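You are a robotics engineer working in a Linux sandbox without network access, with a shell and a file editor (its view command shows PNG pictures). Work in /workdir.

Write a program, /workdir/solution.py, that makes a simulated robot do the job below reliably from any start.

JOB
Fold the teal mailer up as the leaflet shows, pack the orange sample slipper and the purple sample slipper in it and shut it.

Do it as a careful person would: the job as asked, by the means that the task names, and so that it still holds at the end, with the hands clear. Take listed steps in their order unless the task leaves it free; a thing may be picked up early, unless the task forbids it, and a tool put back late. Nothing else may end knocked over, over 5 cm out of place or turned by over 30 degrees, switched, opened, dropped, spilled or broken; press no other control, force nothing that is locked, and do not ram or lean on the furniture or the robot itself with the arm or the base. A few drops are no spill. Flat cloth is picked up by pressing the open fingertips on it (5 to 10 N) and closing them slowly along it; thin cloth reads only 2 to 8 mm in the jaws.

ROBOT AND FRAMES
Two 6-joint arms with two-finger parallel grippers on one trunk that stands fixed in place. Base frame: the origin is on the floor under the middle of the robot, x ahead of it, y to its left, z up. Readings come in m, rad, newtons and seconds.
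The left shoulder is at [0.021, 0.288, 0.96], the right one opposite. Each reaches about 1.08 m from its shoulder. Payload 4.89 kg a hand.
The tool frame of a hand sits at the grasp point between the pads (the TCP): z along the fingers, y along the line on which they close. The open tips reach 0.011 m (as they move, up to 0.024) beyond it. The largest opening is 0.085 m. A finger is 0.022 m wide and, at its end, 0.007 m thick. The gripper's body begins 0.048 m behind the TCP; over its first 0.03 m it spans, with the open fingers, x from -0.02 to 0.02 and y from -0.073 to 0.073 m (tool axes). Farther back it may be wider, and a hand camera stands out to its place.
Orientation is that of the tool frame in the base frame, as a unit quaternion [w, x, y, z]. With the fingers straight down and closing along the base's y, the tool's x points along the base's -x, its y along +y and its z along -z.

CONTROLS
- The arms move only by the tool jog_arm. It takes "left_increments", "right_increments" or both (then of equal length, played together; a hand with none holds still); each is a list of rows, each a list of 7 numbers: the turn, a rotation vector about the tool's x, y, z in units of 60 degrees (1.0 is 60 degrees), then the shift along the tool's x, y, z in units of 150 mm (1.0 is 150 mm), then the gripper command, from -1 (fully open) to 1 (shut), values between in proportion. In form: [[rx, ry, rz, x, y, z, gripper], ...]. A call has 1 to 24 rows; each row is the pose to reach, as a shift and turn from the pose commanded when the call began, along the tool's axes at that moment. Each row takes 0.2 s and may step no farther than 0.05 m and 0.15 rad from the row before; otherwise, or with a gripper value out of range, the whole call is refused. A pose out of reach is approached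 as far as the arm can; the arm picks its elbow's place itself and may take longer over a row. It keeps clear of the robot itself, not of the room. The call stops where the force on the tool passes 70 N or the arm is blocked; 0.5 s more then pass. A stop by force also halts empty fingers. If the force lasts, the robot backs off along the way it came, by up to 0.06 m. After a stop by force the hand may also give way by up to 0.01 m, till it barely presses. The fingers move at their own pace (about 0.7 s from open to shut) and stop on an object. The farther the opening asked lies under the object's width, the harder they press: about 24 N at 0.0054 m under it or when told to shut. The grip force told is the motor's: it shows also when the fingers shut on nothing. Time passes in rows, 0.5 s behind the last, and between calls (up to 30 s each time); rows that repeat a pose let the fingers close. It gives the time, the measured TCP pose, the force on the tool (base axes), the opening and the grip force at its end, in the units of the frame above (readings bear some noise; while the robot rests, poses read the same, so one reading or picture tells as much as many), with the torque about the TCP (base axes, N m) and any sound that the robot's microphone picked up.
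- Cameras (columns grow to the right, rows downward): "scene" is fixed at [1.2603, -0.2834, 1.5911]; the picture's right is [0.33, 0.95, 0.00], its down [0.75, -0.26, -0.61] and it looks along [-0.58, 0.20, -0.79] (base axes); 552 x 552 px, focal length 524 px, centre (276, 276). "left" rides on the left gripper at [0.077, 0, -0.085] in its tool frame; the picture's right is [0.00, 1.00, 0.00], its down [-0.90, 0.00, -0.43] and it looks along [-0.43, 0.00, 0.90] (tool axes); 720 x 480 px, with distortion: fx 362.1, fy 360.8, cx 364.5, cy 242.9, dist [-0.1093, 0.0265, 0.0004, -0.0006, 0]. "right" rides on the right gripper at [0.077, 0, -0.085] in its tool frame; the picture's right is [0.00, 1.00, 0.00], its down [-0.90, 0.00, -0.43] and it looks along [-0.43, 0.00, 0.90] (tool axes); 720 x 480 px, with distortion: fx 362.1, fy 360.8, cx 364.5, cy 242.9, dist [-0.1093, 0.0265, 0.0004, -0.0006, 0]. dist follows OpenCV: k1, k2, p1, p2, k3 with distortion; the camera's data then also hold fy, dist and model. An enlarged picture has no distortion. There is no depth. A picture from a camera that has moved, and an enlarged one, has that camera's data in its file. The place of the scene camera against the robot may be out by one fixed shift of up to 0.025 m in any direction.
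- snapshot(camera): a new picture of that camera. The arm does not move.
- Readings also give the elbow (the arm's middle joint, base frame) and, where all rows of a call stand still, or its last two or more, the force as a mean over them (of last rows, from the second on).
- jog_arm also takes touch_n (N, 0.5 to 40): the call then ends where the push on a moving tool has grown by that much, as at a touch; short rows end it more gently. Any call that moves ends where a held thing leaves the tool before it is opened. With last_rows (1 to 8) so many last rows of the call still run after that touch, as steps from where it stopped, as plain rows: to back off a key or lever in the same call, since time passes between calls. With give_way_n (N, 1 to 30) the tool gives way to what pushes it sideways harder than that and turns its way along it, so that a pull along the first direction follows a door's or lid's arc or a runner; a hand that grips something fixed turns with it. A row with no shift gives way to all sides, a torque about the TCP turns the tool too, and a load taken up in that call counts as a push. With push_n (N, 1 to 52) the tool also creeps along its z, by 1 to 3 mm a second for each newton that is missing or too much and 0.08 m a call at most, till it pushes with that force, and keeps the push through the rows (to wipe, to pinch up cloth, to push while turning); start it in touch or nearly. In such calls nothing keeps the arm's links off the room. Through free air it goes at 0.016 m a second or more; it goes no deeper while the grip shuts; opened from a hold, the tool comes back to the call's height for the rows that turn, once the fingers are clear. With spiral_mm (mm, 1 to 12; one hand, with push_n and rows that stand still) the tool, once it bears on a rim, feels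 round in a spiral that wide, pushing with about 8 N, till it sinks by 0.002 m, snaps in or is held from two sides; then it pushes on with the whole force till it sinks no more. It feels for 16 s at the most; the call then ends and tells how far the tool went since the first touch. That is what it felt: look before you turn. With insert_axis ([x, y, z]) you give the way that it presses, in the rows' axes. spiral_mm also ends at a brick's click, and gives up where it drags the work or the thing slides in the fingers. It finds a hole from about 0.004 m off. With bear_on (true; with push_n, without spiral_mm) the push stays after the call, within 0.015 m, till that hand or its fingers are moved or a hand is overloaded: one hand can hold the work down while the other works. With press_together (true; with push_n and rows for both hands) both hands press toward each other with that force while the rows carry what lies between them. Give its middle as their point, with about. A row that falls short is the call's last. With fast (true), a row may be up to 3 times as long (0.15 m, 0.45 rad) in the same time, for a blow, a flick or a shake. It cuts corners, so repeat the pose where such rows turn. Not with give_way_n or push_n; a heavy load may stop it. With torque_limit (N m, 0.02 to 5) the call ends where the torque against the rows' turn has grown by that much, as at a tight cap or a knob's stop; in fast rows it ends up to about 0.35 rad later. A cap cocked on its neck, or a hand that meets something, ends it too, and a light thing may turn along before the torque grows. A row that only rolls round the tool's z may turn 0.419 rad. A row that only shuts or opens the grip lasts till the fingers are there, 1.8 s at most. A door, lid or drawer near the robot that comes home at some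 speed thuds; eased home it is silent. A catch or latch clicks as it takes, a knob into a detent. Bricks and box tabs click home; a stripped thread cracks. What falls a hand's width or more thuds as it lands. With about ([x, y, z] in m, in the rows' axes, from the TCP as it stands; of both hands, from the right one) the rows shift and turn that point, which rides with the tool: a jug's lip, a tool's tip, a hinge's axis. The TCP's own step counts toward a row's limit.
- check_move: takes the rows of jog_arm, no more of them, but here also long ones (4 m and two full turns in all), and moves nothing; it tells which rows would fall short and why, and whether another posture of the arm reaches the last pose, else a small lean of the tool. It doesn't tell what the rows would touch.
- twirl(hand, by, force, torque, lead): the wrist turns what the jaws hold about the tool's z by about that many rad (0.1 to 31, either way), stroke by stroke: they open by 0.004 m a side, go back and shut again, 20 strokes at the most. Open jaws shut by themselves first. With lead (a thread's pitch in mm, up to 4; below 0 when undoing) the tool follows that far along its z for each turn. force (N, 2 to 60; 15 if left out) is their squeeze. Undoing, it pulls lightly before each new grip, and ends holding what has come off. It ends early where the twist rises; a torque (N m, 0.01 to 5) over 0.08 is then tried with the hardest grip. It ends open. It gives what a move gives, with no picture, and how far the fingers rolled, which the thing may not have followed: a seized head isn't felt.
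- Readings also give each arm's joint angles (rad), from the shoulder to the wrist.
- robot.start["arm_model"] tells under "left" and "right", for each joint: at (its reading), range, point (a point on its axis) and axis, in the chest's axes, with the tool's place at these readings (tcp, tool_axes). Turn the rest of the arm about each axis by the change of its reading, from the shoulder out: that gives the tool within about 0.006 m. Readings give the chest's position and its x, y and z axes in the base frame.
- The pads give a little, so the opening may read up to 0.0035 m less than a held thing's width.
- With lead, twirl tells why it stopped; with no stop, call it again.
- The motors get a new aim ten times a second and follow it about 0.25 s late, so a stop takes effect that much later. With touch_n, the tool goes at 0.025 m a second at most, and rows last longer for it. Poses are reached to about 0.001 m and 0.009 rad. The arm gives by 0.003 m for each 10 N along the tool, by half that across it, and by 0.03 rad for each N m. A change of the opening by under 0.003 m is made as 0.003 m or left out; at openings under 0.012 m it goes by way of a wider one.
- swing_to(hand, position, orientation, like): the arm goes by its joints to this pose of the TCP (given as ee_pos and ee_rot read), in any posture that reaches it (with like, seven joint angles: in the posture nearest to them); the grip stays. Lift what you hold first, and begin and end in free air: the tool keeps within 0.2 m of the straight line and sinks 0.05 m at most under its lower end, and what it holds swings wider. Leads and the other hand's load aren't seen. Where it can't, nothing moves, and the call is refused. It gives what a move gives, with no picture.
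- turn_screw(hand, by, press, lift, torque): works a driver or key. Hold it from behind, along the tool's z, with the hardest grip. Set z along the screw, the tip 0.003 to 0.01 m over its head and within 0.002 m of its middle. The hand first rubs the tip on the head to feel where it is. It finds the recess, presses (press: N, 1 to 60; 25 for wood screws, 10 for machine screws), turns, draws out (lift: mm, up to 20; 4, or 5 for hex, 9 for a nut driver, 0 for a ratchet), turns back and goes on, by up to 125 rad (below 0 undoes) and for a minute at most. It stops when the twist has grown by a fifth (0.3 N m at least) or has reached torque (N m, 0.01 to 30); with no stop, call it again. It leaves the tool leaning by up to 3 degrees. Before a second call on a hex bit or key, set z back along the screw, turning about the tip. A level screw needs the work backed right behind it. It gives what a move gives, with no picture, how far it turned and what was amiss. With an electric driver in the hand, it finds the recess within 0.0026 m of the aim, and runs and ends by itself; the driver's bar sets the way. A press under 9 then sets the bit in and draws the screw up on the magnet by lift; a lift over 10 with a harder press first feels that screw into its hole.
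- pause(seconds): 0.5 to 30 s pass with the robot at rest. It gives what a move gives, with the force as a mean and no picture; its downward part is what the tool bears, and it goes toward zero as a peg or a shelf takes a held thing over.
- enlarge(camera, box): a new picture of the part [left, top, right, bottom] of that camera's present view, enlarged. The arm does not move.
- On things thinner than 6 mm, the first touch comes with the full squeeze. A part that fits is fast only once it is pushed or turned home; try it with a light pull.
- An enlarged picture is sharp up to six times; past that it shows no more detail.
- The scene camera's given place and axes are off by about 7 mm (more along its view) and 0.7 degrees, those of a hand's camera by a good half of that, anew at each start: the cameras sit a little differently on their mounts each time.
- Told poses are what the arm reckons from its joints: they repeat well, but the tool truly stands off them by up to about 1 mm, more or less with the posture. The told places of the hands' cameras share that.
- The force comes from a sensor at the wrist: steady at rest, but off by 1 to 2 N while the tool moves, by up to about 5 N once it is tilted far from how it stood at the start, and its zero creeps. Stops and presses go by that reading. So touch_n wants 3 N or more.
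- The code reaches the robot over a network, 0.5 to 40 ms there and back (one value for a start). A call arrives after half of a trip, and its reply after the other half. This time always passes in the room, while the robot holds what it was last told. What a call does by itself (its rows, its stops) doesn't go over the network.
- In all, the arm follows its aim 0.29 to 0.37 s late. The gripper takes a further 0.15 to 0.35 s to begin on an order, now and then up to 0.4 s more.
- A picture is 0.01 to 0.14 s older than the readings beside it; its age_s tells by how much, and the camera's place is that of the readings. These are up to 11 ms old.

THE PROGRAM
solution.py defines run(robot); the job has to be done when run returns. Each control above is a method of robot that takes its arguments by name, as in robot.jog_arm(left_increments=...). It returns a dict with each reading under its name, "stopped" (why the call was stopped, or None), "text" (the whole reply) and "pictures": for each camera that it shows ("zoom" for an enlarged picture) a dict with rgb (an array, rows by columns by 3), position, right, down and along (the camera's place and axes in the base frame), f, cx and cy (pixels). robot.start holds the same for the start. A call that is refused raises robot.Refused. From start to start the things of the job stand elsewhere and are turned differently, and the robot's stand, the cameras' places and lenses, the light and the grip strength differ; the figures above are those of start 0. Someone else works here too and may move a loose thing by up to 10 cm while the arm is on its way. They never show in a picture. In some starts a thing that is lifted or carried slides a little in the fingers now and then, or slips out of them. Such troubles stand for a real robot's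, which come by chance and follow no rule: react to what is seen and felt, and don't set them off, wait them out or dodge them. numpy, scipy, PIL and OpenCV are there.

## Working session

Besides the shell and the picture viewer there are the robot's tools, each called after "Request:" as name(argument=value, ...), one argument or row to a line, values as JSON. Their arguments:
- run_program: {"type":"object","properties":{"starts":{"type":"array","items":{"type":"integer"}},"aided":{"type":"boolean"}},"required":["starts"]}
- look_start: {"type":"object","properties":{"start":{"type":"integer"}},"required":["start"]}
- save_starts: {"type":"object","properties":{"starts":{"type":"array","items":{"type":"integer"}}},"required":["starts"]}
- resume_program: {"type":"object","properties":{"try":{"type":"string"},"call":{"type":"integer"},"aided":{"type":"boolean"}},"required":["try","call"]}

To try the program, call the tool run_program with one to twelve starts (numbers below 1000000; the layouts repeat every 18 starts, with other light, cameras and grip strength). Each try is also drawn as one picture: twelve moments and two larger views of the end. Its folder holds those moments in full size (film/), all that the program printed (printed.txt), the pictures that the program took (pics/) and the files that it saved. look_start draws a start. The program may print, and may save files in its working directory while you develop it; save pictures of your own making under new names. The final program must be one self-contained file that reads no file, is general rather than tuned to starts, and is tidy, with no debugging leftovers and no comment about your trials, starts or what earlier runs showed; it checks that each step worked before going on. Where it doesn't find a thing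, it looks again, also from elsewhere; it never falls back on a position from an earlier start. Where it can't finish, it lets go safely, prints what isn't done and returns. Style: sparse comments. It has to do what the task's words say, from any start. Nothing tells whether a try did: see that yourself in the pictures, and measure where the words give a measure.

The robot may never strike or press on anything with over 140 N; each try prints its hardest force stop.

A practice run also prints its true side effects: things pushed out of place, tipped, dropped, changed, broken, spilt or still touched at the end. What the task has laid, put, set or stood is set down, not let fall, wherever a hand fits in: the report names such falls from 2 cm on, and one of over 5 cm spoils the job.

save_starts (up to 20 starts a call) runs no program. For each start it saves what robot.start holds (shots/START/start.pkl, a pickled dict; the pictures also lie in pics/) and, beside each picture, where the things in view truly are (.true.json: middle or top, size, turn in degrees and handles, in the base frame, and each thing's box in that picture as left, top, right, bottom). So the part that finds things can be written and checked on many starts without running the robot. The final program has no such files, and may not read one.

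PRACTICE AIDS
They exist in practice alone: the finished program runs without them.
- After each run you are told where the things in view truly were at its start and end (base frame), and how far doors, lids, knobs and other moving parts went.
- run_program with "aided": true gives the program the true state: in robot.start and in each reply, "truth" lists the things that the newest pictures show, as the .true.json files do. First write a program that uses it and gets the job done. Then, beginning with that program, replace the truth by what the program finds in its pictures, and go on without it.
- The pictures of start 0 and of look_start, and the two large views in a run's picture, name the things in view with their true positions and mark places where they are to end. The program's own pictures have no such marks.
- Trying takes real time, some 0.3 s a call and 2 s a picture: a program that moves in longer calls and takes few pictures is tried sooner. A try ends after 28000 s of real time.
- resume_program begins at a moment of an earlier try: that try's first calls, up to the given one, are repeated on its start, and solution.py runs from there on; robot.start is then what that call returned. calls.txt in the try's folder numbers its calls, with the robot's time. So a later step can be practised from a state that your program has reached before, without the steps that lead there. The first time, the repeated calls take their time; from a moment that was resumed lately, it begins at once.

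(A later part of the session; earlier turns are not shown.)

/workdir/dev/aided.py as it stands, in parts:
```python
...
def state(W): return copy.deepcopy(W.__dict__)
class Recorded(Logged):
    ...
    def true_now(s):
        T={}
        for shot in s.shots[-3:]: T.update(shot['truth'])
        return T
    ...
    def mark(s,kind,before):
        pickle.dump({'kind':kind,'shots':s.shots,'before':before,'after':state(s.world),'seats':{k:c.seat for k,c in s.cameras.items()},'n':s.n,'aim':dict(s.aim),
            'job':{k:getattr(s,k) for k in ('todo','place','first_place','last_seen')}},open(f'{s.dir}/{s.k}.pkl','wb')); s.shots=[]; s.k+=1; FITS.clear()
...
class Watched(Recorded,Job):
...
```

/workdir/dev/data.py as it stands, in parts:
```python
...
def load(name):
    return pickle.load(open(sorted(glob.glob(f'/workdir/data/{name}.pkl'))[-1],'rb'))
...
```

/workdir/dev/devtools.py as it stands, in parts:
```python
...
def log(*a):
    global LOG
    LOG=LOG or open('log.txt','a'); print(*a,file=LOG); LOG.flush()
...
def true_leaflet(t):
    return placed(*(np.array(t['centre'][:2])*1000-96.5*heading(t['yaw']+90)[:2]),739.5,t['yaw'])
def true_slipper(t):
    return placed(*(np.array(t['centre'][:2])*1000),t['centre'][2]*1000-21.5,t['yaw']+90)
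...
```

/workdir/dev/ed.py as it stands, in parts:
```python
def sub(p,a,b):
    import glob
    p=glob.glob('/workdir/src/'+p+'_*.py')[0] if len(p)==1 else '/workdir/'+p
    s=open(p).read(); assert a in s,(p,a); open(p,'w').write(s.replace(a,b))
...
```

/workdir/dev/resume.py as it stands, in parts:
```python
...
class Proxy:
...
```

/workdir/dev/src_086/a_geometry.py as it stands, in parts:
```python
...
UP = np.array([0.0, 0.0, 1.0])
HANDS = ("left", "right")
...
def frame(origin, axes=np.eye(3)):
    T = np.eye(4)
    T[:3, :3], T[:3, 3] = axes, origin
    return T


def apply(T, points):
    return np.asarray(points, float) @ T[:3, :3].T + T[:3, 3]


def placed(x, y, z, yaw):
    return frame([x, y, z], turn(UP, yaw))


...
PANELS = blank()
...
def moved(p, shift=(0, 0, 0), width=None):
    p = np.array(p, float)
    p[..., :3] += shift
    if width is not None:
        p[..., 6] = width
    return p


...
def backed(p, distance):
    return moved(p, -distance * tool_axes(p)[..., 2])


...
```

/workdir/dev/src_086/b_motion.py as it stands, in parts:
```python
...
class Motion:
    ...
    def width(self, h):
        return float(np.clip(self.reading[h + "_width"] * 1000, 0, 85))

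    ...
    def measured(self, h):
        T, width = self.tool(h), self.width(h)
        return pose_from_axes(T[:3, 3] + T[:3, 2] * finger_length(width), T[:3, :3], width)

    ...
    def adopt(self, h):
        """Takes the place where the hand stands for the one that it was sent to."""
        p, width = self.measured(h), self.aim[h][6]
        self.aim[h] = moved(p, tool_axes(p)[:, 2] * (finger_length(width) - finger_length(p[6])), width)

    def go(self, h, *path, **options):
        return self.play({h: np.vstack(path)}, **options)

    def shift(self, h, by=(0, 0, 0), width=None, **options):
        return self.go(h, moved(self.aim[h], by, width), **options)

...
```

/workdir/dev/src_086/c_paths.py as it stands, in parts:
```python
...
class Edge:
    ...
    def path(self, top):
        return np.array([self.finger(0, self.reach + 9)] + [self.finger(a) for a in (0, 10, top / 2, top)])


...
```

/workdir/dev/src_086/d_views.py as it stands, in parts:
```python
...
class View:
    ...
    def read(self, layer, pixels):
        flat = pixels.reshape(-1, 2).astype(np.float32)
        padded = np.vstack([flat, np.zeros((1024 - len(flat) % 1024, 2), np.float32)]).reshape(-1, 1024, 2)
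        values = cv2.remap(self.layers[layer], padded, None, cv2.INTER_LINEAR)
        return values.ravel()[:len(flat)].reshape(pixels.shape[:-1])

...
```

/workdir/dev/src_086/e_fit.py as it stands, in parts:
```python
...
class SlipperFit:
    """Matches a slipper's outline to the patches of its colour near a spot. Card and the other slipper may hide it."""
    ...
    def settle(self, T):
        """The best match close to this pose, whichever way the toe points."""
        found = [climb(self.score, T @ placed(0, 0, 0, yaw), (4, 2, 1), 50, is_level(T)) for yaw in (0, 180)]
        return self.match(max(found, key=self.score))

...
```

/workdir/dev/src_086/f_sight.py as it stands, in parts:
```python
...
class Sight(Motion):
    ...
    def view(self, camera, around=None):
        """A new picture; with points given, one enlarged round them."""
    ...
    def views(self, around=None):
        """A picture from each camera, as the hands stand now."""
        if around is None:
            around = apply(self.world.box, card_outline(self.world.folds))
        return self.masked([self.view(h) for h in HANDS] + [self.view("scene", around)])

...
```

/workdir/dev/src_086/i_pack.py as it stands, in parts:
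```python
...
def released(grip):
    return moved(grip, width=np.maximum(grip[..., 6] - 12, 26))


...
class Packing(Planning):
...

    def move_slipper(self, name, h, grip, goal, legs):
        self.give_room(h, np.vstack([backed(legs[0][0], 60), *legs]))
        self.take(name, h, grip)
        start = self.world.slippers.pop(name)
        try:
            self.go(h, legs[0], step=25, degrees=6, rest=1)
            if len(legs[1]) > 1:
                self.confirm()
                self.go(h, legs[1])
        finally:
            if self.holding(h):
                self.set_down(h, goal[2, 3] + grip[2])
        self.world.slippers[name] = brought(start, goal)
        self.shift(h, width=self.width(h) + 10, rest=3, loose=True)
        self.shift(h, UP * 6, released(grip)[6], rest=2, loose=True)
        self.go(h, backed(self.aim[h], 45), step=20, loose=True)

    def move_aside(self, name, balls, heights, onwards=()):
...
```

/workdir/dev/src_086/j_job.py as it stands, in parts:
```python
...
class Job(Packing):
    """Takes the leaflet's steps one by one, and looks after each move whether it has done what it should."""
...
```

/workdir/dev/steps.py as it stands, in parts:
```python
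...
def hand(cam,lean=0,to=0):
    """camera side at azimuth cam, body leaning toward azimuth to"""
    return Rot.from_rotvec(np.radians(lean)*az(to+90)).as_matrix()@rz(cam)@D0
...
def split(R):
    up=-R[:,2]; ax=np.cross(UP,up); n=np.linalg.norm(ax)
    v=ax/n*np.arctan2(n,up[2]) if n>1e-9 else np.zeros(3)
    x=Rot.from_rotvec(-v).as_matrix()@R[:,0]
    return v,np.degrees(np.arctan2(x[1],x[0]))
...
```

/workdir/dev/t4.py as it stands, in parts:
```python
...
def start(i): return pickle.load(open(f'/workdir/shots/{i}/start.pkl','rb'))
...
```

Request:
resume_program(
  try="087_start232",
  call=353,
  aided=true,
)

```text
start 232: the program ran to its end; ended at 641 s after 21 calls; force stops 0; side effects: none; picture: runs/092_start232/film.png
truly, at the start (base frame, m): teal mailer middle [0.693, -0.048, 0.741], turned 56.0 degrees; orange sample slipper middle [0.363, 0.027, 0.761], turned -125.0 degrees; teal mailer inside top [0.69, -0.046, 0.743], turned 56.0 degrees; purple sample slipper middle [0.947, -0.03, 0.761], turned -10.0 degrees; mailer leaflet middle [0.765, 0.386, 0.873], turned -3.0 degrees; teal mailer left inner wall middle [0.578, -0.217, 0.741], turned to 0.0 degrees (shut 90.0, open 0.0); teal mailer left front ear middle [0.703, -0.209, 0.741], turned to -0.0 degrees (shut 90.0, open 0.0); teal mailer right lid wing middle [0.592, 0.158, 0.741], turned to 0.0 degrees (shut 90.0, open 0.0); teal mailer left wall top middle [0.598, -0.188, 0.741], turned to 0.0 degrees (shut 90.0, open 0.0); teal mailer right back ear middle [0.683, 0.113, 0.741], turned to 0.0 degrees (shut 90.0, open 0.0); teal mailer left outer wall middle [0.618, -0.159, 0.741], turned to 0.0 degrees (shut 90.0, open 0.0); teal mailer right inner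 wall middle [0.808, 0.121, 0.741], turned to 0.0 degrees (shut 90.0, open 0.0); teal mailer lid middle [0.529, 0.063, 0.741], turned to -0.0 degrees (shut 90.0, open 0.0); teal mailer right wall top middle [0.788, 0.092, 0.741], turned to 0.0 degrees (shut 90.0, open 0.0); teal mailer tuck flap middle [0.451, 0.117, 0.741], turned to 0.0 degrees (shut 90.0, open 0.0); teal mailer right outer wall middle [0.768, 0.062, 0.741], turned to 0.0 degrees (shut 90.0, open 0.0)
truly, at the end (base frame, m): teal mailer middle [0.482, -0.027, 0.741], turned -91.0 degrees; orange sample slipper middle [0.513, -0.012, 0.764], turned -178.0 degrees; teal mailer inside top [0.486, -0.027, 0.743], turned -91.0 degrees; purple sample slipper middle [0.455, -0.041, 0.764], turned 1.0 degrees; teal mailer front wall middle [0.414, -0.026, 0.774], turned to 89.4 degrees (shut 90.0, open 0.0); teal mailer left wall top middle [0.483, 0.071, 0.807], turned to 90.3 degrees (shut 90.0, open 0.0); teal mailer left inner wall middle [0.483, 0.067, 0.774], turned to 89.0 degrees (shut 90.0, open 0.0); teal mailer left outer wall middle [0.483, 0.074, 0.774], turned to 89.6 degrees (shut 90.0, open 0.0); teal mailer lid middle [0.551, -0.028, 0.872], turned to 0.4 degrees (shut 90.0, open 0.0); teal mailer left back ear middle [0.52, 0.07, 0.773], turned to 89.6 degrees (shut 90.0, open 0.0); teal mailer back wall middle [0.55, -0.028, 0.774], turned to 89.3 degrees (shut 90.0, open 0.0); teal mailer right wall top middle [0.481, -0.125, 0.806], turned to 92.6 degrees (shut 90.0, open 0.0); teal mailer right outer wall middle [0.481, -0.128, 0.774], turned to 89.6 degrees (shut 90.0, open 0.0); teal mailer left lid wing middle [0.552, 0.086, 0.874], turned to 0.2 degrees (shut 90.0, open 0.0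); teal mailer tuck flap middle [0.551, -0.028, 0.967], turned to 1.1 degrees (shut 90.0, open 0.0); teal mailer right lid wing middle [0.549, -0.142, 0.874], turned to 1.0 degrees (shut 90.0, open 0.0)
truly, parts that move: teal mailer left inner wall turns from 90 (shut) to 0 (open) degrees: 0 at the start, 0 to 89 on the way, 89 at the end; teal mailer left front ear turns from 90 (shut) to 0 (open) degrees: -0 at the start, -0 to -0 on the way, -0 at the end; teal mailer right lid wing turns from 90 (shut) to 0 (open) degrees: 0 at the start, 0 to 1 on the way, 1 at the end; teal mailer left wall top turns from 90 (shut) to 0 (open) degrees: 0 at the start, 0 to 90.4 on the way, 90.3 at the end; teal mailer right back ear turns from 90 (shut) to 0 (open) degrees: 0 at the start, 0 to 0 on the way, 0 at the end; teal mailer left outer wall turns from 90 (shut) to 0 (open) degrees: 0 at the start, 0 to 89.6 on the way, 89.6 at the end; teal mailer right inner wall turns from 90 (shut) to 0 (open) degrees: 0 at the start, 0 to 86.8 on the way, 86.8 at the end; teal mailer lid turns from 90 (shut) to 0 (open) degrees: -0 at the start, -0 to 0.5 on the way, 0.4 at the end
wait None [0.455, -0.046, 0.776] 0.0 11
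wait None [0.455, -0.046, 0.776] 0.0 11
wait None [0.455, -0.046, 0.776] 0.0 11
wait None [0.455, -0.041, 0.764] 1.0 0
wait None [0.455, -0.041, 0.764] 1.0 0
wait None [0.455, -0.041, 0.764] 1.0 0
  jog [0, 0, -45] 52 None [0.439, -0.0063, 0.8312] [-0.4, -0.5, 0.1]
up None [0.455, -0.041, 0.764] 1.0 0
up None [0.455, -0.041, 0.764] 1.0 0
up None [0.455, -0.041, 0.764] 1.0 0
up None [0.455, -0.041, 0.764] 1.0 0
```

```bash
cd /workdir; cp dev/solution_086.py solution.py
```

```text
(no output)
```

```bash
cd /workdir; cat dev/build.py; ls -t dev/*.py | head -40 | tr '\n' ' '; cat dev/ed.py; grep -n "^def brought" -A6 src/*.py; grep -n "^def footing" -A10 src/*.py; grep -n "^class Silhouettes" -A36 src/*.py | cut -d- -f3-; grep -n "^def climb" -A18 src/*.py | cut -d- -f3-
```

```text
# build.py [dev]: solution.py = the parts in src/ joined, or the logging stub
import glob,re,sys
if sys.argv[1:]: s="import sys; sys.path.insert(0,'/workdir/dev')\nfrom %s import run\n"%('aided' if sys.argv[1]=='dev' else sys.argv[1])
else: s='\n\n\n'.join(re.sub(r'^from [a-j]_\w+ import \*\n','',open(f).read()).strip('\n') for f in sorted(glob.glob('/workdir/src/?_*.py')))+'\n'
open('/workdir/solution.py','w').write(s)
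dev/stub_a.py dev/inspect_stub.py dev/v232.py dev/t30.py dev/solution_086.py dev/a.py dev/t29.py dev/t28.py dev/s_shut.py dev/t27.py dev/t26.py dev/t25.py dev/t24.py dev/s_force.py dev/lids.py dev/s_side.py dev/sides.py dev/solution_075.py dev/t20.py dev/t23.py dev/t22.py dev/s_knock.py dev/solution_071.py dev/t21.py dev/t19.py dev/st.py dev/t18.py dev/t17.py dev/s_back.py dev/mz.py dev/solution_066.py dev/t15.py dev/dry2.py dev/s_redrop.py dev/t16.py dev/devtools.py dev/resume.py dev/t14.py dev/t13.py dev/drops.py def sub(p,a,b):
    import glob
    p=glob.glob('/workdir/src/'+p+'_*.py')[0] if len(p)==1 else '/workdir/'+p
    s=open(p).read(); assert a in s,(p,a); open(p,'w').write(s.replace(a,b))
def swap(p,a,z,b):
    import glob
    p=glob.glob('/workdir/src/'+p+'_*.py')[0] if len(p)==1 else '/workdir/'+p
    s=open(p).read(); i=s.index(a); j=s.index(z,i+1) if z else len(s); open(p,'w').write(s[:i]+b+s[j:])
src/c_paths.py:188:def brought(T, goal):
src/c_paths.py-189-    return goal @ np.linalg.inv(footing(T)) @ T
src/c_paths.py-190-
src/c_paths.py-191-
src/c_paths.py-192-@functools.cache
src/c_paths.py-193-def slipper_grips(tilted, side):
src/c_paths.py-194-    """Ways to take a slipper, with x towards the toe, and how much speaks against each.
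src/c_paths.py:183:def footing(T):
src/c_paths.py-184-    """The frame in which a slipper's grips are given: its own, or a level one under it if it lies on its side."""
src/c_paths.py-185-    return placed(*apply(T, UP * 20) - UP * 27, yaw_of(T)) if on_side(T) else T
src/c_paths.py-186-
src/c_paths.py-187-
src/c_paths.py-188-def brought(T, goal):
src/c_paths.py-189-    return goal @ np.linalg.inv(footing(T)) @ T
src/c_paths.py-190-
src/c_paths.py-191-
src/c_paths.py-192-@functools.cache
src/c_paths.py-193-def slipper_grips(tilted, side):
src/e_fit.py:25:class Silhouettes:
    """Scores how well a set of convex shapes covers one colour in the pictures, in square millimetres."""

    def __init__(self, views, gains, place, grain):
        self.sheets = []
        for view, gain in zip(views, gains):
            pixel = length(place - view.pose[:3, 3]) / view.focal[0]
            scale = min(pixel / grain, 1)
            small = cv2.resize(gain * view.layers["clear"], None, fx=scale, fy=scale, interpolation=cv2.INTER_AREA)
            self.sheets.append((view, scale, small * np.float32(pixel / scale) ** 2))

    def score(self, shapes):
        total, ends = 0, np.cumsum([len(shape) for shape in shapes])[:-1]
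        for view, scale, gain in self.sheets:
            pixels = (view.project(np.vstack(shapes)) + 0.5) * scale - 0.5
            low, high = np.clip([pixels.min(0), pixels.max(0) + 2], 0, gain.shape[::-1]).astype(int)
            part = gain[low[1]:high[1], low[0]:high[0]]
            if part.size:
                mask = np.zeros(part.shape, np.uint8)
                for corners in np.split(((pixels - low) * 16).clip(-1e5, 1e5).astype(np.int32), ends):
                    cv2.fillConvexPoly(mask, cv2.convexHull(corners), 1, shift=4)
                total += float((part * mask).sum())
        return total


def climb(score, T, steps, lever, level=True):
    """Shifts and turns a frame for as long as its score grows."""
    best, ways = score(T), np.diag([1, 1, 1 / lever, 1, 1 / lever, 2 / lever])[:3 if level else 6]
    for step in steps:
        moves = [frame([x - 16 * pitch, y + 16 * roll, z], Rotation.from_rotvec([roll, pitch, yaw]).as_matrix())
                 for x, y, yaw, z, pitch, roll in np.vstack([ways, -ways]) * step]
        for _ in range(8):
            value, onwards = max(((score(T @ move), T @ move) for move in moves), key=lambda found: found[0])
            if value <= best:
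                break
            best, T = value, onwards
    return T
src/e_fit.py:50:def climb(score, T, steps, lever, level=True):
    """Shifts and turns a frame for as long as its score grows."""
    best, ways = score(T), np.diag([1, 1, 1 / lever, 1, 1 / lever, 2 / lever])[:3 if level else 6]
    for step in steps:
        moves = [frame([x - 16 * pitch, y + 16 * roll, z], Rotation.from_rotvec([roll, pitch, yaw]).as_matrix())
                 for x, y, yaw, z, pitch, roll in np.vstack([ways, -ways]) * step]
        for _ in range(8):
            value, onwards = max(((score(T @ move), T @ move) for move in moves), key=lambda found: found[0])
            if value <= best:
                break
            best, T = value, onwards
    return T


class MailerFit:
    """Matches the mailer's place and folds to the pictures: roughly by its outline, then finely by its edges."""

    NAMES = list(PANELS)
    PANEL, PLACE, OUT, CUT = rim_points()
```

```bash
cd /workdir; cat dev/aided.py dev/resume.py dev/s_redrop.py; cat dev/mc.sh; wc -l dev/dry*.py; grep -n "def \|^class " dev/dry.py dev/dry2.py dev/devtools.py
```

```text
import sys,os,pickle,copy,traceback,time; sys.path.insert(0,'/workdir/dev')
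from devtools import *
from j_job import *
import e_fit,f_sight
cv2.setNumThreads(1)
SH={v:c for k,(v,c) in NAMES.items()}
def state(W): return copy.deepcopy(W.__dict__)
class Recorded(Logged):
    """keeps pictures, readings and truth as a dataset; the truth is only logged"""
    def __init__(s,robot):
        super().__init__(robot); s.shots=[]; s.k=0; s.lastpos={}; s.note(robot.start)
        s.dir='/workdir/data/'+os.path.basename(os.getcwd()); os.makedirs(s.dir,exist_ok=True); pickle.dump(dict(robot.start),open(s.dir+'/start.pkl','wb'))
    def note(s,r):
        super().note(r)
        for n,t in s.fresh.items():
            if 'teal mailer ' not in n:
                c=np.r_[np.array(t.get('centre',t.get('top')))*1000,t.get('yaw') or 0]
                if n in s.lastpos and length((c-s.lastpos[n])[:3])>8: log('   MOVED',n,s.lastpos[n],'->',c,'tilt',t.get('tilt'))
                s.lastpos[n]=c
    def call(s,name,**k):
        r=super().call(name,**k)
        if name in('snapshot','enlarge'):
            p=dict(next(iter(r['pictures'].values()))); p['rgb']=cv2.imencode('.jpg',p['rgb'],[cv2.IMWRITE_JPEG_QUALITY,95,cv2.IMWRITE_JPEG_SAMPLING_FACTOR,cv2.IMWRITE_JPEG_SAMPLING_FACTOR_444])[1].tobytes()
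            s.shots.append({'n':s.n,'name':name,'camera':k['camera'],'picture':p,'reading':{a:b for a,b in s.reading.items() if a not in('pictures','text','truth','arm_model')},'truth':s.fresh})
        return r
    def true_now(s):
        T={}
        for shot in s.shots[-3:]: T.update(shot['truth'])
        return T
    def report(s,kind):
        T,W=s.true_now(),s.world; B=true_box(T); o=f'{kind}{s.k} ({W.box[0,3]:.0f},{W.box[1,3]:.0f},{W.box[2,3]:.1f},{yaw_of(W.box):.0f})'
        if B is not None: d=np.linalg.inv(B)@W.box; o+=f' err {d[:2,3]} {yaw_of(d):.1f}'
        if FITS: o+=f' sup {FITS[-1][0]:.2f}/{FITS[-1][1]}'+(f' x{len(FITS)}' if len(FITS)>1 else '')
        for k,(v,c) in NAMES.items():
            t=T.get('teal mailer '+k,s.seen.get('teal mailer '+k,{})).get('now',W.folds[v])
            if max(abs(W.folds[v]),abs(t))>2.5: o+=f' {c}:{W.folds[v]:.0f}'+(f'/{t:.0f}' if abs(t-W.folds[v])>2.5 else '')
        for c in SLIPPERS:
            t=T.get(c+' sample slipper')
            if c not in W.slippers: o+=f' NO {c}'
            elif t: d=np.linalg.inv(true_slipper(t))@W.slippers[c]; o+=f' {c[0]}{d[:3,3].round()}{yaw_of(d):.0f}' if apart(d,np.eye(4))>9 else ''
        log(o)
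    def mark(s,kind,before):
        pickle.dump({'kind':kind,'shots':s.shots,'before':before,'after':state(s.world),'seats':{k:c.seat for k,c in s.cameras.items()},'n':s.n,'aim':dict(s.aim),
            'job':{k:getattr(s,k) for k in ('todo','place','first_place','last_seen')}},open(f'{s.dir}/{s.k}.pkl','wb')); s.shots=[]; s.k+=1; FITS.clear()
FITS=[]
_refine=MailerFit.refine
def refine(self,*a,**k):
    _refine(self,*a,**k); FITS.append((self.support,self.seen.sum(),self.box)); return self
MailerFit.refine=refine
_track=f_sight.track_mailer
def track(*a):
    f=_track(*a); FITS.append((f.support,f.seen.sum(),f.box)); FITS.pop(0); return f
f_sight.track_mailer=track
class Watched(Recorded,Job):
    def survey(s,*a):
        try: super().survey(*a)
        finally:
            s.report('SURVEY')
            if 'mailer leaflet' in s.seen and s.world.leaflet is not None: log('leaflet err',round(apart(true_leaflet(s.seen['mailer leaflet']),s.world.leaflet)),'corner',s.world.corner[:2,3],round(yaw_of(s.world.corner)))
            s.mark('survey',None)
    def look(s):
        before=state(s.world)
        try: super().look()
        finally: s.report('LOOK'); s.mark('look',before)
    def confirm(s):
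        before=state(s.world)
        try: super().confirm()
        finally:
            B=true_box(s.true_now()); log(f'confirm{s.k} sup {FITS[-1][0]:.2f}/{FITS[-1][1]} apart {apart(FITS[-1][2],before["box"]):.1f}',*([] if B is None else [f'true {apart(B,before["box"]):.1f}'])); s.mark('confirm',before)
    def take(s,name,h,grip):
        before=state(s.world); log('take',name,h,grip)
        try: super().take(name,h,grip)
        finally: s.report('take'); s.mark('take',before)
    def set_down(s,h,level):
        for n in SLIPPERS:
            t=s.fresh.get(n+' sample slipper')
            if t and n not in s.world.slippers: log('bring true grip',carried(np.linalg.inv(true_slipper(t)),s.aim[h])[[0,1,2,5]],t['tilt'])
        super().set_down(h,level)
    def attempt(s,what,action):
        def logged():
            if what!='looking': log('STEP',what,'at call',s.n)
            try: action()
            except Exception as e: log('TROUBLE',what,repr(e),*[f.name for f in traceback.extract_tb(e.__traceback__)[2:]]); raise
        return super().attempt(what,logged)
def run(robot,cls=Watched):
    b=cls(robot)
    try: u=b.work(); log('UNDONE' if u else 'DONE',u[:1],f'cpu {time.process_time():.0f}'); print(u[:1] or 'done')
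    except Exception as e: log('FAILED',traceback.format_exc()); print('failed',repr(e))
# resume.py RUN START: lists the looks (call numbers); resumed(robot,cls,run,start,k) rebuilds the job there
from aided import *
import glob
def folder(run,start): return sorted(glob.glob(f'/workdir/data/{int(run):03d}_start{start}'))[-1]
class Proxy:
    def __init__(s,robot,start): s._r=robot; s.start=start
    def __getattr__(s,k): return getattr(s._r,k)
def resumed(robot,cls,run,start,k):
    d=folder(run,start); b=cls(Proxy(robot,pickle.load(open(d+'/start.pkl','rb')))); D=pickle.load(open(f'{d}/{k}.pkl','rb'))
    b.world.__dict__.update(D['after']); b.aim=D['aim']; b.__dict__.update(D['job']); b.n=D['n']; b.reading=D['shots'][-1]['reading']
    for n,c in b.cameras.items(): c.seat=D['seats'][n]
    b.scene=b.view('scene'); return b
if __name__=='__main__':
    d=folder(*sys.argv[1:3]); o=[]
    for k in range(len(glob.glob(d+'/*.pkl'))-1):
        D=pickle.load(open(f'{d}/{k}.pkl','rb')); F=D['after']['folds']
        if D['kind']=='look': o.append(f"{k}@{D['n']}"+'s'*int(F['left inner']>80)+'s'*int(F['right inner']>80)+'w'*int(F['left wing']>80)+'w'*int(F['right wing']>80))
    print(*o)
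from resume import *
import json
CFG=json.load(open('/workdir/dev/redrop.json'))
class T(Watched):
    leg=None; drop=None
    def move_slipper(s,name,h,grip,goal,legs):
        s.leg=legs[1] if len(legs[1])>3 and s.drop is not None else None; s.name,s.grip=name,grip
        log('MOVE',name,h,grip,'to',(np.linalg.inv(s.world.box)@goal)[:2,3],len(legs[1]))
        super().move_slipper(name,h,grip,goal,legs)
    def reach(s,name,h,grip):
        if grip[6]==0: log('MOVE shove',name,h,grip)
        super().reach(name,h,grip)
    def go(s,h,*path,**o):
        if path[0] is not s.leg: return super().go(h,*path,**o)
        R=s.rows({h:path[0]},10,7.5)[h]; L=carried(np.linalg.inv(s.world.box),R); c=L[:,:2]-31*np.c_[cos(L[:,5]-s.grip[5]),sin(L[:,5]-s.grip[5])]
        k=np.flatnonzero((L[:,2]>95)&(abs(c[:,0])<150)&(c[:,1]>-100)); k=k[round(min(s.drop,1)*(len(k)-1))]; down=max(s.drop-1,0)*100; s.drop=None
        log('DROP',s.name,'at',c[k],down); end=moved(R[k],-UP*down)
        s.play({h:np.vstack([R[k::-3][::-1],end,moved(end,width=54)])},40,8,3,True); raise Trouble('dropped on purpose')
    def report(s,kind):
        if kind=='LOOK':
            for c in SLIPPERS:
                t=s.true_now().get(c+' sample slipper'); Bi=np.linalg.inv(s.world.box)
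                if t and c==getattr(s,'name',c):
                    p=apply(Bi,np.array(t['centre'])*1000); m=s.world.slippers.get(c)
                    if length(p)<200: log(f'  TRUE{s.k}',p.round(),round(wrap(t['yaw']+90-yaw_of(s.world.box))),'tilt',t['tilt'],'seen',*([None] if m is None else [apply(Bi@m,UP*20.5).round(),Rotation.from_matrix((Bi@m)[:3,:3]).as_euler('ZYX',True).round()]),'box',s.world.box[:2,3].round())
def run(robot):
    b=resumed(robot,T,*CFG['from']); W=b.world; b.leg=None
    try:
        for name,drops in CFG['drops'].items():
            for i,d in enumerate(drops):
                if i:
                    card=apply(W.box,card_outline(W.folds)); goals=[W.box@placed(-x*cos(a),y,3.5,a) for x,y in SLOTS for a in (0,180)]; b.drop=None
                    def out():
                        goals=[W.box@placed(-x*cos(a),y,3.5,a) for x,y in SLOTS for a in (0,180)]
                        m=b.move_aside(name,np.c_[card,np.full(len(card),45)],HEIGHTS[0],goals) if b.best_move(name,W.slippers[name],goals,HEIGHTS[0]) else None
                        return b.move_slipper(name,*m) if m else b.shove(name)
                    if not b.step('out',lambda:not W.over_base(W.slippers[name][:3,3],40),out,4): return log('STUCK')
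                b.drop=d; b.retaken.clear(); b.dead_ends.clear()
                log('RESULT',b.step('pack',lambda:b.stowed(name),lambda:b.pack(name),7),len(b.retaken))
        if CFG.get('finish'): log('FINISH',all(b.step(*st) for st in list(b.steps())[-4:]))
    except Exception as e: log('FAILED',traceback.format_exc())
#!/bin/bash
# mc.sh FROM TO: jittered dry runs of all layouts
cd /workdir/dev; export OMP_NUM_THREADS=1 OPENBLAS_NUM_THREADS=1; mkdir -p /tmp/mc
for s in $(seq $1 $2); do for i in $(seq 0 17); do echo $s $i; done; done | xargs -P2 -L1 sh -c 'timeout 900 python3 t18.py $0 $1 > /tmp/mc/$0_$1.txt 2>&1'
   8 dev/dry.py
  49 dev/dry2.py
  57 total
dev/dry.py:2:class FakeRobot:
dev/dry.py:3:    def __init__(s,i): s.start=start(i)
dev/dry.py:4:def explain(s,h,p,skip=()):
dev/dry2.py:6:class Dry(Job):
dev/dry2.py:7:    def who(s): return '<'.join([f.function for f in inspect.stack(0)[2:12] if f.function not in ('play','go','shift','nudge','<lambda>','step','work','<module>','withdraw_both','look','route')][:2])
dev/dry2.py:8:    def play(s,paths,step=40,degrees=7.5,rest=0,loose=False,**o):
dev/dry2.py:18:    def measured(s,h): return s.aim[h].copy() if hasattr(s,'aim') else super().measured(h)
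dev/dry2.py:19:    def width(s,h): return {0:3,32:35,37:42}.get(s.aim[h][6],s.aim[h][6]) if hasattr(s,'aim') else 85
dev/dry2.py:20:    def press(s,h,p,force): s.travel(h,moved(p,UP*8)); s.go(h,p)
dev/dry2.py:21:    def bite(s,h,touch,normal,force): s.travel(h,moved(touch,normal*7+UP*9)); s.go(h,touch); s.f=force+1; s.n=normal@s.world.box[:3,:3]; return None
dev/dry2.py:22:    def felt(s,h,zero): return s.n*s.f*1.2+UP*s.f*0.6 if zero is None else UP*30
dev/dry2.py:23:    def best_hold(s,*a):
dev/dry2.py:27:    def view(s,*a): s.pics+=1
dev/dry2.py:28:    def masked(s,v): return []
dev/dry2.py:29:    def look(s,*a): s.withdraw_both(); s.views()
dev/dry2.py:30:    def find_slipper(s,name,v): return s.world.slippers[name]
dev/dry2.py:31:    def roll_side(s,h): super().roll_side(h); s.clicks=2
dev/dry2.py:32:    def confirm(s,*a): pass
dev/dry2.py:33:    def holding(s,h): return True
dev/dry2.py:34:    def come_free(s): traceback.print_exc(limit=-4); raise SystemError
dev/dry2.py:35:    def survey(s,l):
dev/dry2.py:39:    def carry(s,h,grip,stops): s.moves.append(f'C{h[0]}>{stops[-1][0,3]:.0f},{stops[-1][1,3]:.0f},{yaw_of(stops[-1]):.0f}'); super().carry(h,grip,stops)
dev/dry2.py:40:    def move_slipper(s,name,h,grip,goal,legs):
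dev/devtools.py:5:def log(*a):
dev/devtools.py:11:def true_box(T):
dev/devtools.py:23:def true_leaflet(t):
dev/devtools.py:25:def true_slipper(t):
dev/devtools.py:27:class Logged:
dev/devtools.py:29:    def note(s,r):
dev/devtools.py:32:    def angles(s):
dev/devtools.py:39:    def call(s,name,**k):
dev/devtools.py:53:    def truth(s,snap=True):
dev/devtools.py:63:    def zoom(s,p,half,c='scene'):
```

```bash
cd /workdir/dev; cat devtools.py; python3 - <<'E'
from ed import *
sub('i','''    def move_slipper(self''','''    def clings(self, name, rise):
        """Whether a slipper has come up with the open hand."""
        lying = self.world.slippers[name]
        fit = SlipperFit(self.views(lying[None, :3, 3]), name, apply(lying, UP * 18), self.world)
        return fit.settle(frame(rise) @ lying)[0] > max(fit.settle(lying)[0] + 0.03, 0.4)

    def let_go(self, name, h, grip):
        """Opens the fingers and backs out. A slipper that clings to one of them is set down again and stripped off."""
        self.shift(h, width=self.width(h) + 10, rest=3, loose=True)
        down = moved(self.aim[h], width=released(grip)[6])
        eased = moved(down, UP * 6)
        for _ in range(4):
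            self.go(h, eased, rest=2, loose=True)
            self.go(h, backed(eased, 25), step=20, loose=True)
            if not self.clings(name, self.aim[h][:3] - down[:3]):
                break
            self.go(h, eased, moved(down, -UP * 6), step=5, touch_n=4, loose=True)
            self.shift(h, width=down[6] + 8, rest=3, loose=True)
        self.go(h, backed(eased, 45), step=20, loose=True)

    def move_slipper(self''')
sub('i','''        self.shift(h, width=self.width(h) + 10, rest=3, loose=True)
        self.shift(h, UP * 6, released(grip)[6], rest=2, loose=True)
        self.go(h, backed(self.aim[h], 45), step=20, loose=True)
''','''        self.let_go(name, h, grip)
''')
E
grep -n "def find_table" -A22 ../src/*.py | cut -d- -f3-; ls /workdir/shots | head -30 | tr '\n' ' '; ls -d /workdir/data/*start16 /workdir/data/*start34 /workdir/data/*start52 2>/dev/null; ls /workdir/data | tail -30 | tr '\n' ' '
```

```text
import sys,inspect; import os; sys.path.insert(0,os.environ.get('SRC','/workdir/src'))
from a_geometry import *
np.set_printoptions(precision=1,suppress=True,linewidth=200)
LOG=None
def log(*a):
    global LOG
    LOG=LOG or open('log.txt','a'); print(*a,file=LOG); LOG.flush()
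NAMES={'front wall':('front','F'),'back wall':('back','B'),'lid':('lid','Lid'),'tuck flap':('tuck','Tk')}
for s in ('left','right'):
    for k,v,c in (('front ear','front ear','fe'),('back ear','back ear','be'),('outer wall','wall','O'),('wall top','strip','T'),('inner wall','inner','I'),('lid wing','wing','W')): NAMES[f'{s} {k}']=(f'{s} {v}',s[0]+c)
def true_box(T):
    A=[];C=[]
    for n,p in (('',(0,0)),(' front wall',(0,-67.6)),(' back wall',(0,67.6)),(' left outer wall',(-100.5,0)),(' right outer wall',(100.5,0))):
        t=T.get('teal mailer'+n)
        if t: A.append(p); C.append(np.array(t['pivot' if n else 'centre'][:2])*1000)
    if not A: return None
    A=np.array(A,float);C=np.array(C); a=A-A.mean(0); c=C-C.mean(0)
    y=T['teal mailer']['yaw'] if 'teal mailer' in T else None
    if len(A)>1:
        y2=np.degrees(np.arctan2((a[:,0]*c[:,1]-a[:,1]*c[:,0]).sum(),(a*c).sum())); y=y2 if y is None else y+np.clip(wrap(y2-y),-0.4,0.4)*(len(A)>2)
    if y is None: return None
    return placed(*(C.mean(0)-turn(UP,y)[:2,:2]@A.mean(0)),739.5,y)
def true_leaflet(t):
    return placed(*(np.array(t['centre'][:2])*1000-96.5*heading(t['yaw']+90)[:2]),739.5,t['yaw'])
def true_slipper(t):
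    return placed(*(np.array(t['centre'][:2])*1000),t['centre'][2]*1000-21.5,t['yaw']+90)
class Logged:
    n=0; fresh={}; seen=None
    def note(s,r):
        if s.seen is None: s.seen={}
        s.fresh={t['name']:t for t in r.get('truth',[])}; s.seen.update(s.fresh)
    def angles(s):
        o=' '.join(f"{c}={s.fresh['teal mailer '+k]['now']:.0f}" for k,(v,c) in NAMES.items() if 'teal mailer '+k in s.fresh and abs(s.fresh['teal mailer '+k]['now'])>1.5)
        m=s.fresh.get('teal mailer')
        if m:
            c=apply(np.linalg.inv(s.world.box),np.array(m['centre'])*1000); dy=wrap(m['yaw']-yaw_of(s.world.box))
            if length(c[:2])>1.2 or abs(dy)>0.9 or m['tilt']: o+=f" | BOX {c} {dy:.1f} tilt {m['tilt']}"
        return o
    def call(s,name,**k):
        r=super().call(name,**k); s.n+=1; s.note(r)
        who=[f.function for f in inspect.stack(0)[1:8] if f.function not in ('play','go','shift','call','run','<module>','attempt','_run_code','_run_module_as_main')][:2]
        o=f"#{s.n} {'<'.join(who)} "
        if name=='jog_arm':
            Bi=np.linalg.inv(s.world.box)
            for h in HANDS:
                f=Bi[:3,:3]@s.force(h)
                if h+'_increments' in k: o+=f"{h[0].upper()}{apply(Bi,s.measured(h)[:3])} f{f} w{s.width(h):.0f} "+(f"g{s.reading[h+'_grasp_force']:.0f} " if s.holding(h) and s.width(h)>25 else '')
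                elif length(f)>4: o+=f"({h[0]} f{f.round()}) "
            extra=[l for l in r['text'].split('\n') if not any(l.startswith(p) for p in ("stopped in","stops so far","t:",'left_','right_','chest','left joints allow','right joints allow'))]
            log(o+s.angles(),('STOP '+r['stopped'][:90]) if r['stopped'] else '',*extra)
        else: log(o+name,k.get('camera',''),s.angles())
        return r
    def truth(s,snap=True):
        if snap: s.call('snapshot',camera='scene')
        W=s.world; B=true_box(s.fresh)
        if B is not None: W.box=B
        for k,(v,c) in NAMES.items():
            if 'teal mailer '+k in s.seen: W.folds[v]=s.seen['teal mailer '+k]['now']
        if 'mailer leaflet' in s.seen: W.leaflet=true_leaflet(s.seen['mailer leaflet'])
        for c in ('orange','purple'):
            if c+' sample slipper' in s.seen: W.slippers[c]=true_slipper(s.seen[c+' sample slipper'])
        log('truth',W.box[:2,3],round(yaw_of(W.box),1))
    def zoom(s,p,half,c='scene'):
        pic=s.robot.start['pictures'].get(c) or s.call('snapshot',camera=c)['pictures'][c]
        d=apply(s.world.box,p)/1000-pic['position']; z=d@pic['along']
        u=pic['cx']+pic['f']*(d@pic['right'])/z; v=pic['cy']+pic['f']*(d@pic['down'])/z; e=half/1000*pic['f']/z
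        H,W=pic['rgb'].shape[:2]; u=np.clip(u,e,W-e); v=np.clip(v,e,H-e)
        s.call('enlarge',camera=c,box=[int(u-e),int(v-e),int(u+e),int(v+e)])
../src/d_views.py:132:def find_table(views, leaflet):
    """The table's near right corner, with x along its long edge: two lines at which the brightness steps."""
    def contrast(T, along, across):
        points, total, count = apply(T, grid(across, along, [0])[:, :, 0][..., [1, 0, 2]]), 0, 0
        for view in views:
            pixels = view.project(points)
            light = view.read("light", pixels)
            plain = view.sees(pixels) & (view.read("teal", pixels) < 0.3) & (view.read("orange", pixels) < 0.6)
            both = plain[2:] & plain[:-2]
            total, count = total + (np.abs(light[2:] - light[:-2]).clip(0, 0.3) * both).sum(1), count + both.sum(1)
        return total / (count + 25)

    best, across = (-1,), np.arange(-680, -400, 4.0)
    for yaw in np.arange(-15, 15.1, 0.75):
        score = contrast(leaflet @ placed(0, 0, 0, yaw), np.arange(-330, 450, 10.0), across)
        best = max(best, (score.max(), yaw, across[1:-1][score.argmax()]))
    edge, across = leaflet @ placed(0, 0, 0, best[1]) @ placed(0, best[2], 0, 0), np.arange(-620, -230, 4.0)
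    score = contrast(edge @ placed(0, 0, 0, -90), np.arange(-700, -10, 10.0), across)
    peaks = np.flatnonzero((score >= 0.7 * score.max()) & (score >= np.roll(score, 1)) & (score >= np.roll(score, -1)))
    return edge @ placed(across[1:-1][peaks[-1]], 0, 0, 0)
0 1 10 11 12 13 14 15 16 17 2 3 4 5 6 7 8 9 /workdir/data/054_start34
/workdir/data/056_start52
067_start119 067_start122 068_start122 069_start122 070_start114 070_start119 070_start122 070_start125 070_start126 070_start127 070_start128 070_start129 076_start152 076_start181 077_start181 078_start181 079_start181 080_start181 081_start181 082_start181 083_start160 083_start161 083_start162 083_start164 083_start165 083_start167 083_start188 083_start199 084_start161 probe.pkl 
```

Request:
save_starts(
  starts=[232],
)

```text
shots/232: start.pkl, pics/000_scene.true.json, pics/000_right.true.json, pics/000_left.true.json
```

```bash
cd /workdir/dev; cat >> aided.py <<'E'
def _clings(s,name,rise):
    before=state(s.world); got=[]; orig=SlipperFit.settle
    def settle(f,T): r=orig(f,T); got.append(r[0]); return r
    SlipperFit.settle=settle; t0=time.process_time()
    try: r=Job.clings(s,name,rise)
    finally: SlipperFit.settle=orig
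    t=s.true_now().get(name+' sample slipper') or {}
    log('CLINGS',r,name,'rise',rise,'raised %.2f lying %.2f'%tuple(got),'true',t.get('centre'),t.get('tilt'),'cpu %.1f'%(time.process_time()-t0))
    before['rise']=rise; before['name']=name; s.mark('clings',before); return r
Watched.clings=_clings
E
cat > s_cling.py <<'E'
from resume import *
def run(robot):
    b=Watched(Proxy(robot,pickle.load(open('/workdir/shots/232/start.pkl','rb')))); W=b.world
    b.reading=robot.start; b.aim={h:b.measured(h) for h in HANDS}; b.aim['left'][6]=32; b.adopt('left')
    W.leaflet=true_leaflet({'centre':[0.765,0.386],'yaw':-3}); W.corner=pickle.load(open('/workdir/data/056_start52/0.pkl','rb'))['after']['corner']
    W.box=placed(485,-35,739.5,-90)
    for k in W.folds: W.folds[k]=0.0 if k in('base','lid','tuck','left wing','right wing') else 89.5
    W.slippers={'orange':true_slipper({'centre':[0.516,-0.02,0.764],'yaw':-177}),'purple':W.box@placed(12,-29,3.5,180)}
    b.scene=b.view('scene'); b.last_seen=W.box,dict(W.folds)
    try:
        b.let_go('purple','left',np.array([31,0,19,8,15,90,64.]))
        b.views(); log(b.true_now().get('purple sample slipper'))
    except Exception: log(traceback.format_exc())
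    print(*[l[:150] for l in open('log.txt').read().split('\n') if 'snapshot' not in l and 'enlarge' not in l],sep='\n')
E
python3 build.py s_cling; python3 -c "
import sys; sys.path.insert(0,'/workdir/src')
from a_geometry import *; print(list(PANELS))"
```

```text
['base', 'front', 'back', 'lid', 'tuck', 'right front ear', 'right back ear', 'right wing', 'right wall', 'right strip', 'right inner', 'left front ear', 'left back ear', 'left wing', 'left wall', 'left strip', 'left inner']
```

Request:
resume_program(
  try="087_start232",
  call=351,
  aided=true,
)

```text
start 232: the program ran to its end; ended at 633 s after 18 calls; force stops 0; side effects: none; picture: runs/094_start232/film.png
truly, at the start (base frame, m): teal mailer middle [0.693, -0.048, 0.741], turned 56.0 degrees; orange sample slipper middle [0.363, 0.027, 0.761], turned -125.0 degrees; teal mailer inside top [0.69, -0.046, 0.743], turned 56.0 degrees; purple sample slipper middle [0.947, -0.03, 0.761], turned -10.0 degrees; mailer leaflet middle [0.765, 0.386, 0.873], turned -3.0 degrees; teal mailer left inner wall middle [0.578, -0.217, 0.741], turned to 0.0 degrees (shut 90.0, open 0.0); teal mailer left front ear middle [0.703, -0.209, 0.741], turned to -0.0 degrees (shut 90.0, open 0.0); teal mailer right lid wing middle [0.592, 0.158, 0.741], turned to 0.0 degrees (shut 90.0, open 0.0); teal mailer left wall top middle [0.598, -0.188, 0.741], turned to 0.0 degrees (shut 90.0, open 0.0); teal mailer right back ear middle [0.683, 0.113, 0.741], turned to 0.0 degrees (shut 90.0, open 0.0); teal mailer left outer wall middle [0.618, -0.159, 0.741], turned to 0.0 degrees (shut 90.0, open 0.0); teal mailer right inner wall middle [0.808, 0.121, 0.741], turned to 0.0 degrees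 (shut 90.0, open 0.0); teal mailer lid middle [0.529, 0.063, 0.741], turned to -0.0 degrees (shut 90.0, open 0.0); teal mailer right wall top middle [0.788, 0.092, 0.741], turned to 0.0 degrees (shut 90.0, open 0.0); teal mailer tuck flap middle [0.451, 0.117, 0.741], turned to 0.0 degrees (shut 90.0, open 0.0); teal mailer right outer wall middle [0.768, 0.062, 0.741], turned to 0.0 degrees (shut 90.0, open 0.0)
truly, at the end (base frame, m): teal mailer middle [0.482, -0.029, 0.741], turned -89.0 degrees; orange sample slipper middle [0.513, -0.014, 0.764], turned -177.0 degrees; teal mailer inside top [0.486, -0.029, 0.743], turned -89.0 degrees; purple sample slipper middle [0.453, -0.044, 0.764], turned -2.0 degrees; teal mailer front wall middle [0.414, -0.03, 0.774], turned to 89.4 degrees (shut 90.0, open 0.0); teal mailer left wall top middle [0.481, 0.068, 0.807], turned to 90.3 degrees (shut 90.0, open 0.0); teal mailer left front ear middle [0.443, 0.068, 0.773], turned to 89.6 degrees (shut 90.0, open 0.0); teal mailer left inner wall middle [0.481, 0.065, 0.774], turned to 89.0 degrees (shut 90.0, open 0.0); teal mailer left outer wall middle [0.481, 0.072, 0.774], turned to 89.6 degrees (shut 90.0, open 0.0); teal mailer lid middle [0.55, -0.029, 0.872], turned to 0.3 degrees (shut 90.0, open 0.0); teal mailer left back ear middle [0.518, 0.069, 0.773], turned to 89.6 degrees (shut 90.0, open 0.0); teal mailer back wall middle [0.55, -0.029, 0.774], turned to 89.4 degrees (shut 90.0, open 0.0); teal mailer right wall top middle [0.483, -0.127, 0.806], turned to 92.5 degrees (shut 90.0, open 0.0); teal mailer right inner wall middle [0.482, -0.123, 0.774], turned to 86.8 degrees (shut 90.0, open 0.0); teal mailer right outer wall middle [0.483, -0.13,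 0.774], turned to 89.6 degrees (shut 90.0, open 0.0); teal mailer left lid wing middle [0.549, 0.085, 0.874], turned to 0.2 degrees (shut 90.0, open 0.0)
truly, parts that move: teal mailer left inner wall turns from 90 (shut) to 0 (open) degrees: 0 at the start, 0 to 89 on the way, 89 at the end; teal mailer left front ear turns from 90 (shut) to 0 (open) degrees: -0 at the start, -0 to 89.6 on the way, 89.6 at the end; teal mailer right lid wing turns from 90 (shut) to 0 (open) degrees: 0 at the start, 0 to 1 on the way, 1 at the end; teal mailer left wall top turns from 90 (shut) to 0 (open) degrees: 0 at the start, 0 to 90.4 on the way, 90.3 at the end; teal mailer right back ear turns from 90 (shut) to 0 (open) degrees: 0 at the start, 0 to 89.6 on the way, 89.6 at the end; teal mailer left outer wall turns from 90 (shut) to 0 (open) degrees: 0 at the start, 0 to 89.6 on the way, 89.6 at the end; teal mailer right inner wall turns from 90 (shut) to 0 (open) degrees: 0 at the start, 0 to 86.8 on the way, 86.8 at the end; teal mailer lid turns from 90 (shut) to 0 (open) degrees: -0 at the start, -0 to 0.5 on the way, 0.3 at the end
   MOVED teal mailer [485. -35. 741. -90.] -> [482. -26. 741. -90.] tilt 0
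   MOVED orange sample slipper [ 516.  -20.  764. -177.] -> [ 513.  -11.  764. -178.] tilt 0
   MOVED purple sample slipper [457. -50. 766.  -1.] -> [455. -41. 771.   2.] tilt 6
#2 let_go L[-19.8 -29.5  23.9] f[1.7 0.2 3. ] w50 g3 F=89 B=89 lbe=90 lO=90 lT=90 lI=89 rO=90 rT=93 rI=87 | BOX [-9.  -3.   1.5] 0.0 tilt 0 
#3 let_go L[-19.9 -29.8  28.6] f[ 0.3 -0.3  0.4] w54 F=89 B=89 lbe=90 lO=90 lT=90 lI=89 rO=90 rT=93 rI=87 | BOX [-8.  -3.   1.5] 0.0 tilt 0 
   MOVED purple sample slipper [455. -46. 776.   0.] -> [449. -48. 800.  -2.] tilt 21
#4 let_go L[-23.4 -35.6  52.5] f[ 0.6 -0.5  0. ] w52 F=89 B=89 lbe=90 lO=90 lT=90 lI=89 rO=90 rT=93 rI=87 | BOX [-8.  -4.   1.5] 0.0 tilt 0 
CLINGS True purple rise [-6.4  3.3 29.9] raised 0.71 lying 0.68 true [0.449, -0.048, 0.8] 21 cpu 0.2
   MOVED purple sample slipper [449. -48. 800.  -2.] -> [453. -51. 786.  -2.] tilt 21
#8 let_go L[-20.7 -31.5  39. ] f[1.2 0.8 2.1] w53 F=89 B=89 lfe=90 lO=90 lT=90 lI=89 rbe=90 rO=90 rT=92 rI=87 | BOX [-6.  -3.   1.5] 0.0 tilt 0 STOP s
   MOVED purple sample slipper [453. -51. 786.  -2.] -> [452. -49. 764.  -2.] tilt 0
#9 let_go L[-21.1 -32.1  38.5] f[0.8 0.6 0.5] w61 F=89 B=89 lfe=90 lO=90 lT=90 lI=89 rbe=90 rO=90 rT=92 rI=87 | BOX [-3.  -4.   1.5] 1.0 tilt 0 
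#10 let_go L[-19.8 -28.6  28.1] f[ 1.2 -0.1  1. ] w52 F=89 B=89 lfe=90 lO=90 lT=90 lI=89 rbe=90 rO=90 rT=92 rI=87 | BOX [-6.  -3.   1.5] 1.0 tilt 0 
#11 let_go L[-23.1 -35.9  51.7] f[ 0.5 -0.3  0.9] w52 F=89 B=89 lfe=90 lO=90 lT=90 lI=89 rbe=90 rO=90 rT=92 rI=87 | BOX [-6.  -3.   1.5] 1.0 tilt 0 
CLINGS False purple rise [-6.4  3.3 29.9] raised 0.61 lying 0.74 true [0.453, -0.044, 0.764] 0 cpu 0.2
#15 let_go L[-26.  -40.5  71.3] f[ 1.  -0.1  0.2] w52 F=89 B=89 lfe=90 lbe=90 lO=90 lT=90 lI=89 rO=90 rT=92 rI=87 | BOX [-6.  -3.   1.5] 1.0 tilt 0 
{'name': 'purple sample slipper', 'centre': [0.453, -0.044, 0.764], 'size': [0.055, 0.139, 0.041], 'yaw': -2.0, 'tilt': 0, 'foot_top_z': [0.743, 0.784
```

```bash
cd /workdir/dev; ls /workdir/data | tail -3; cat data.py | head -60; cat t29.py | head -30
```

```text
084_start161
094_start232
probe.pkl
import sys,glob,pickle; sys.path.insert(0,'/workdir/dev')
from devtools import *
def load(name):
    return pickle.load(open(sorted(glob.glob(f'/workdir/data/{name}.pkl'))[-1],'rb'))
def picture(shot):
    p=dict(shot['picture']); p['rgb']=cv2.imdecode(np.frombuffer(p['rgb'],np.uint8),1); return p
def sheet(ims,cols,w,h=None):
    h=h or w*2//3; out=[]
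    for im in ims:
        k=min(w/im.shape[1],h/im.shape[0]); im=cv2.resize(im,None,fx=k,fy=k,interpolation=cv2.INTER_AREA)[:h,:w]
        o=np.zeros((h,w,3),np.uint8); o[:im.shape[0],:im.shape[1]]=im; out.append(o)
    out+=[out[0]*0]*(-len(out)%cols)
    cv2.imwrite('/workdir/pics/t.png',np.vstack([np.hstack(out[k:k+cols]) for k in range(0,len(out),cols)])[:,:,::-1])
from j_job import *
class Replay(Job):
    def __init__(s,D):
        class R: start=D['start']; Refused=KeyError
        super().__init__(R); s.D=D
    def call(s,name,**k):
        s.reading=s.shot['reading']; p=picture(s.shot); s.rgb=p['rgb']; return {'pictures':{s.shot['camera']:p}}
    def views_of(s,i):
        out=[]
        for s.shot in s.D['looks'][i]['shots']: out.append(s.view(s.shot['camera'])); out[-1].rgb=s.rgb
        return out
if __name__=='__main__':
    D=load(sys.argv[1]); print([len(l['shots']) for l in D['looks']])
    sheet([picture(s)['rgb'] for i in sys.argv[2:] for s in D['looks'][int(i)]['shots']],3,520)
from dry2 import *
np.set_printoptions(precision=1,suppress=True,linewidth=150)
W=World(); W.folds.update({n:90 for n in PANELS},lid=-3,tuck=0)
T=placed(-12,-29,3,0)
from scipy.spatial import ConvexHull
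H=[ConvexHull(apply(T,S)).equations for S in (SOLE,STRAP)]
for z in (36,42,46):
  for w,dy in ((45,0),(45,-12),(30,-5),(30,0),(24,0),(12,0),(3,0)):
    p=pose([0,-HALF_Y+dy,z],0,width=w); tcp,R=tcp_of(p); b=hand_spheres(w); c=tcp+b[:,:3]@R.T
    print(z,w,dy,'model',round((slipper_gap(T,c)-b[:,3]).min(),1),'hull',round(min(((c@E[:,:3].T+E[:,3]).max(1)-b[:,3]).min() for E in H),1),'card',[round((card_distance(c,panel_frames({**W.folds,**f}),('front',))-b[:,3]).min(),1) for f in ({},{'lid':14,'tuck':58},{'lid':53,'tuck':45})])
```

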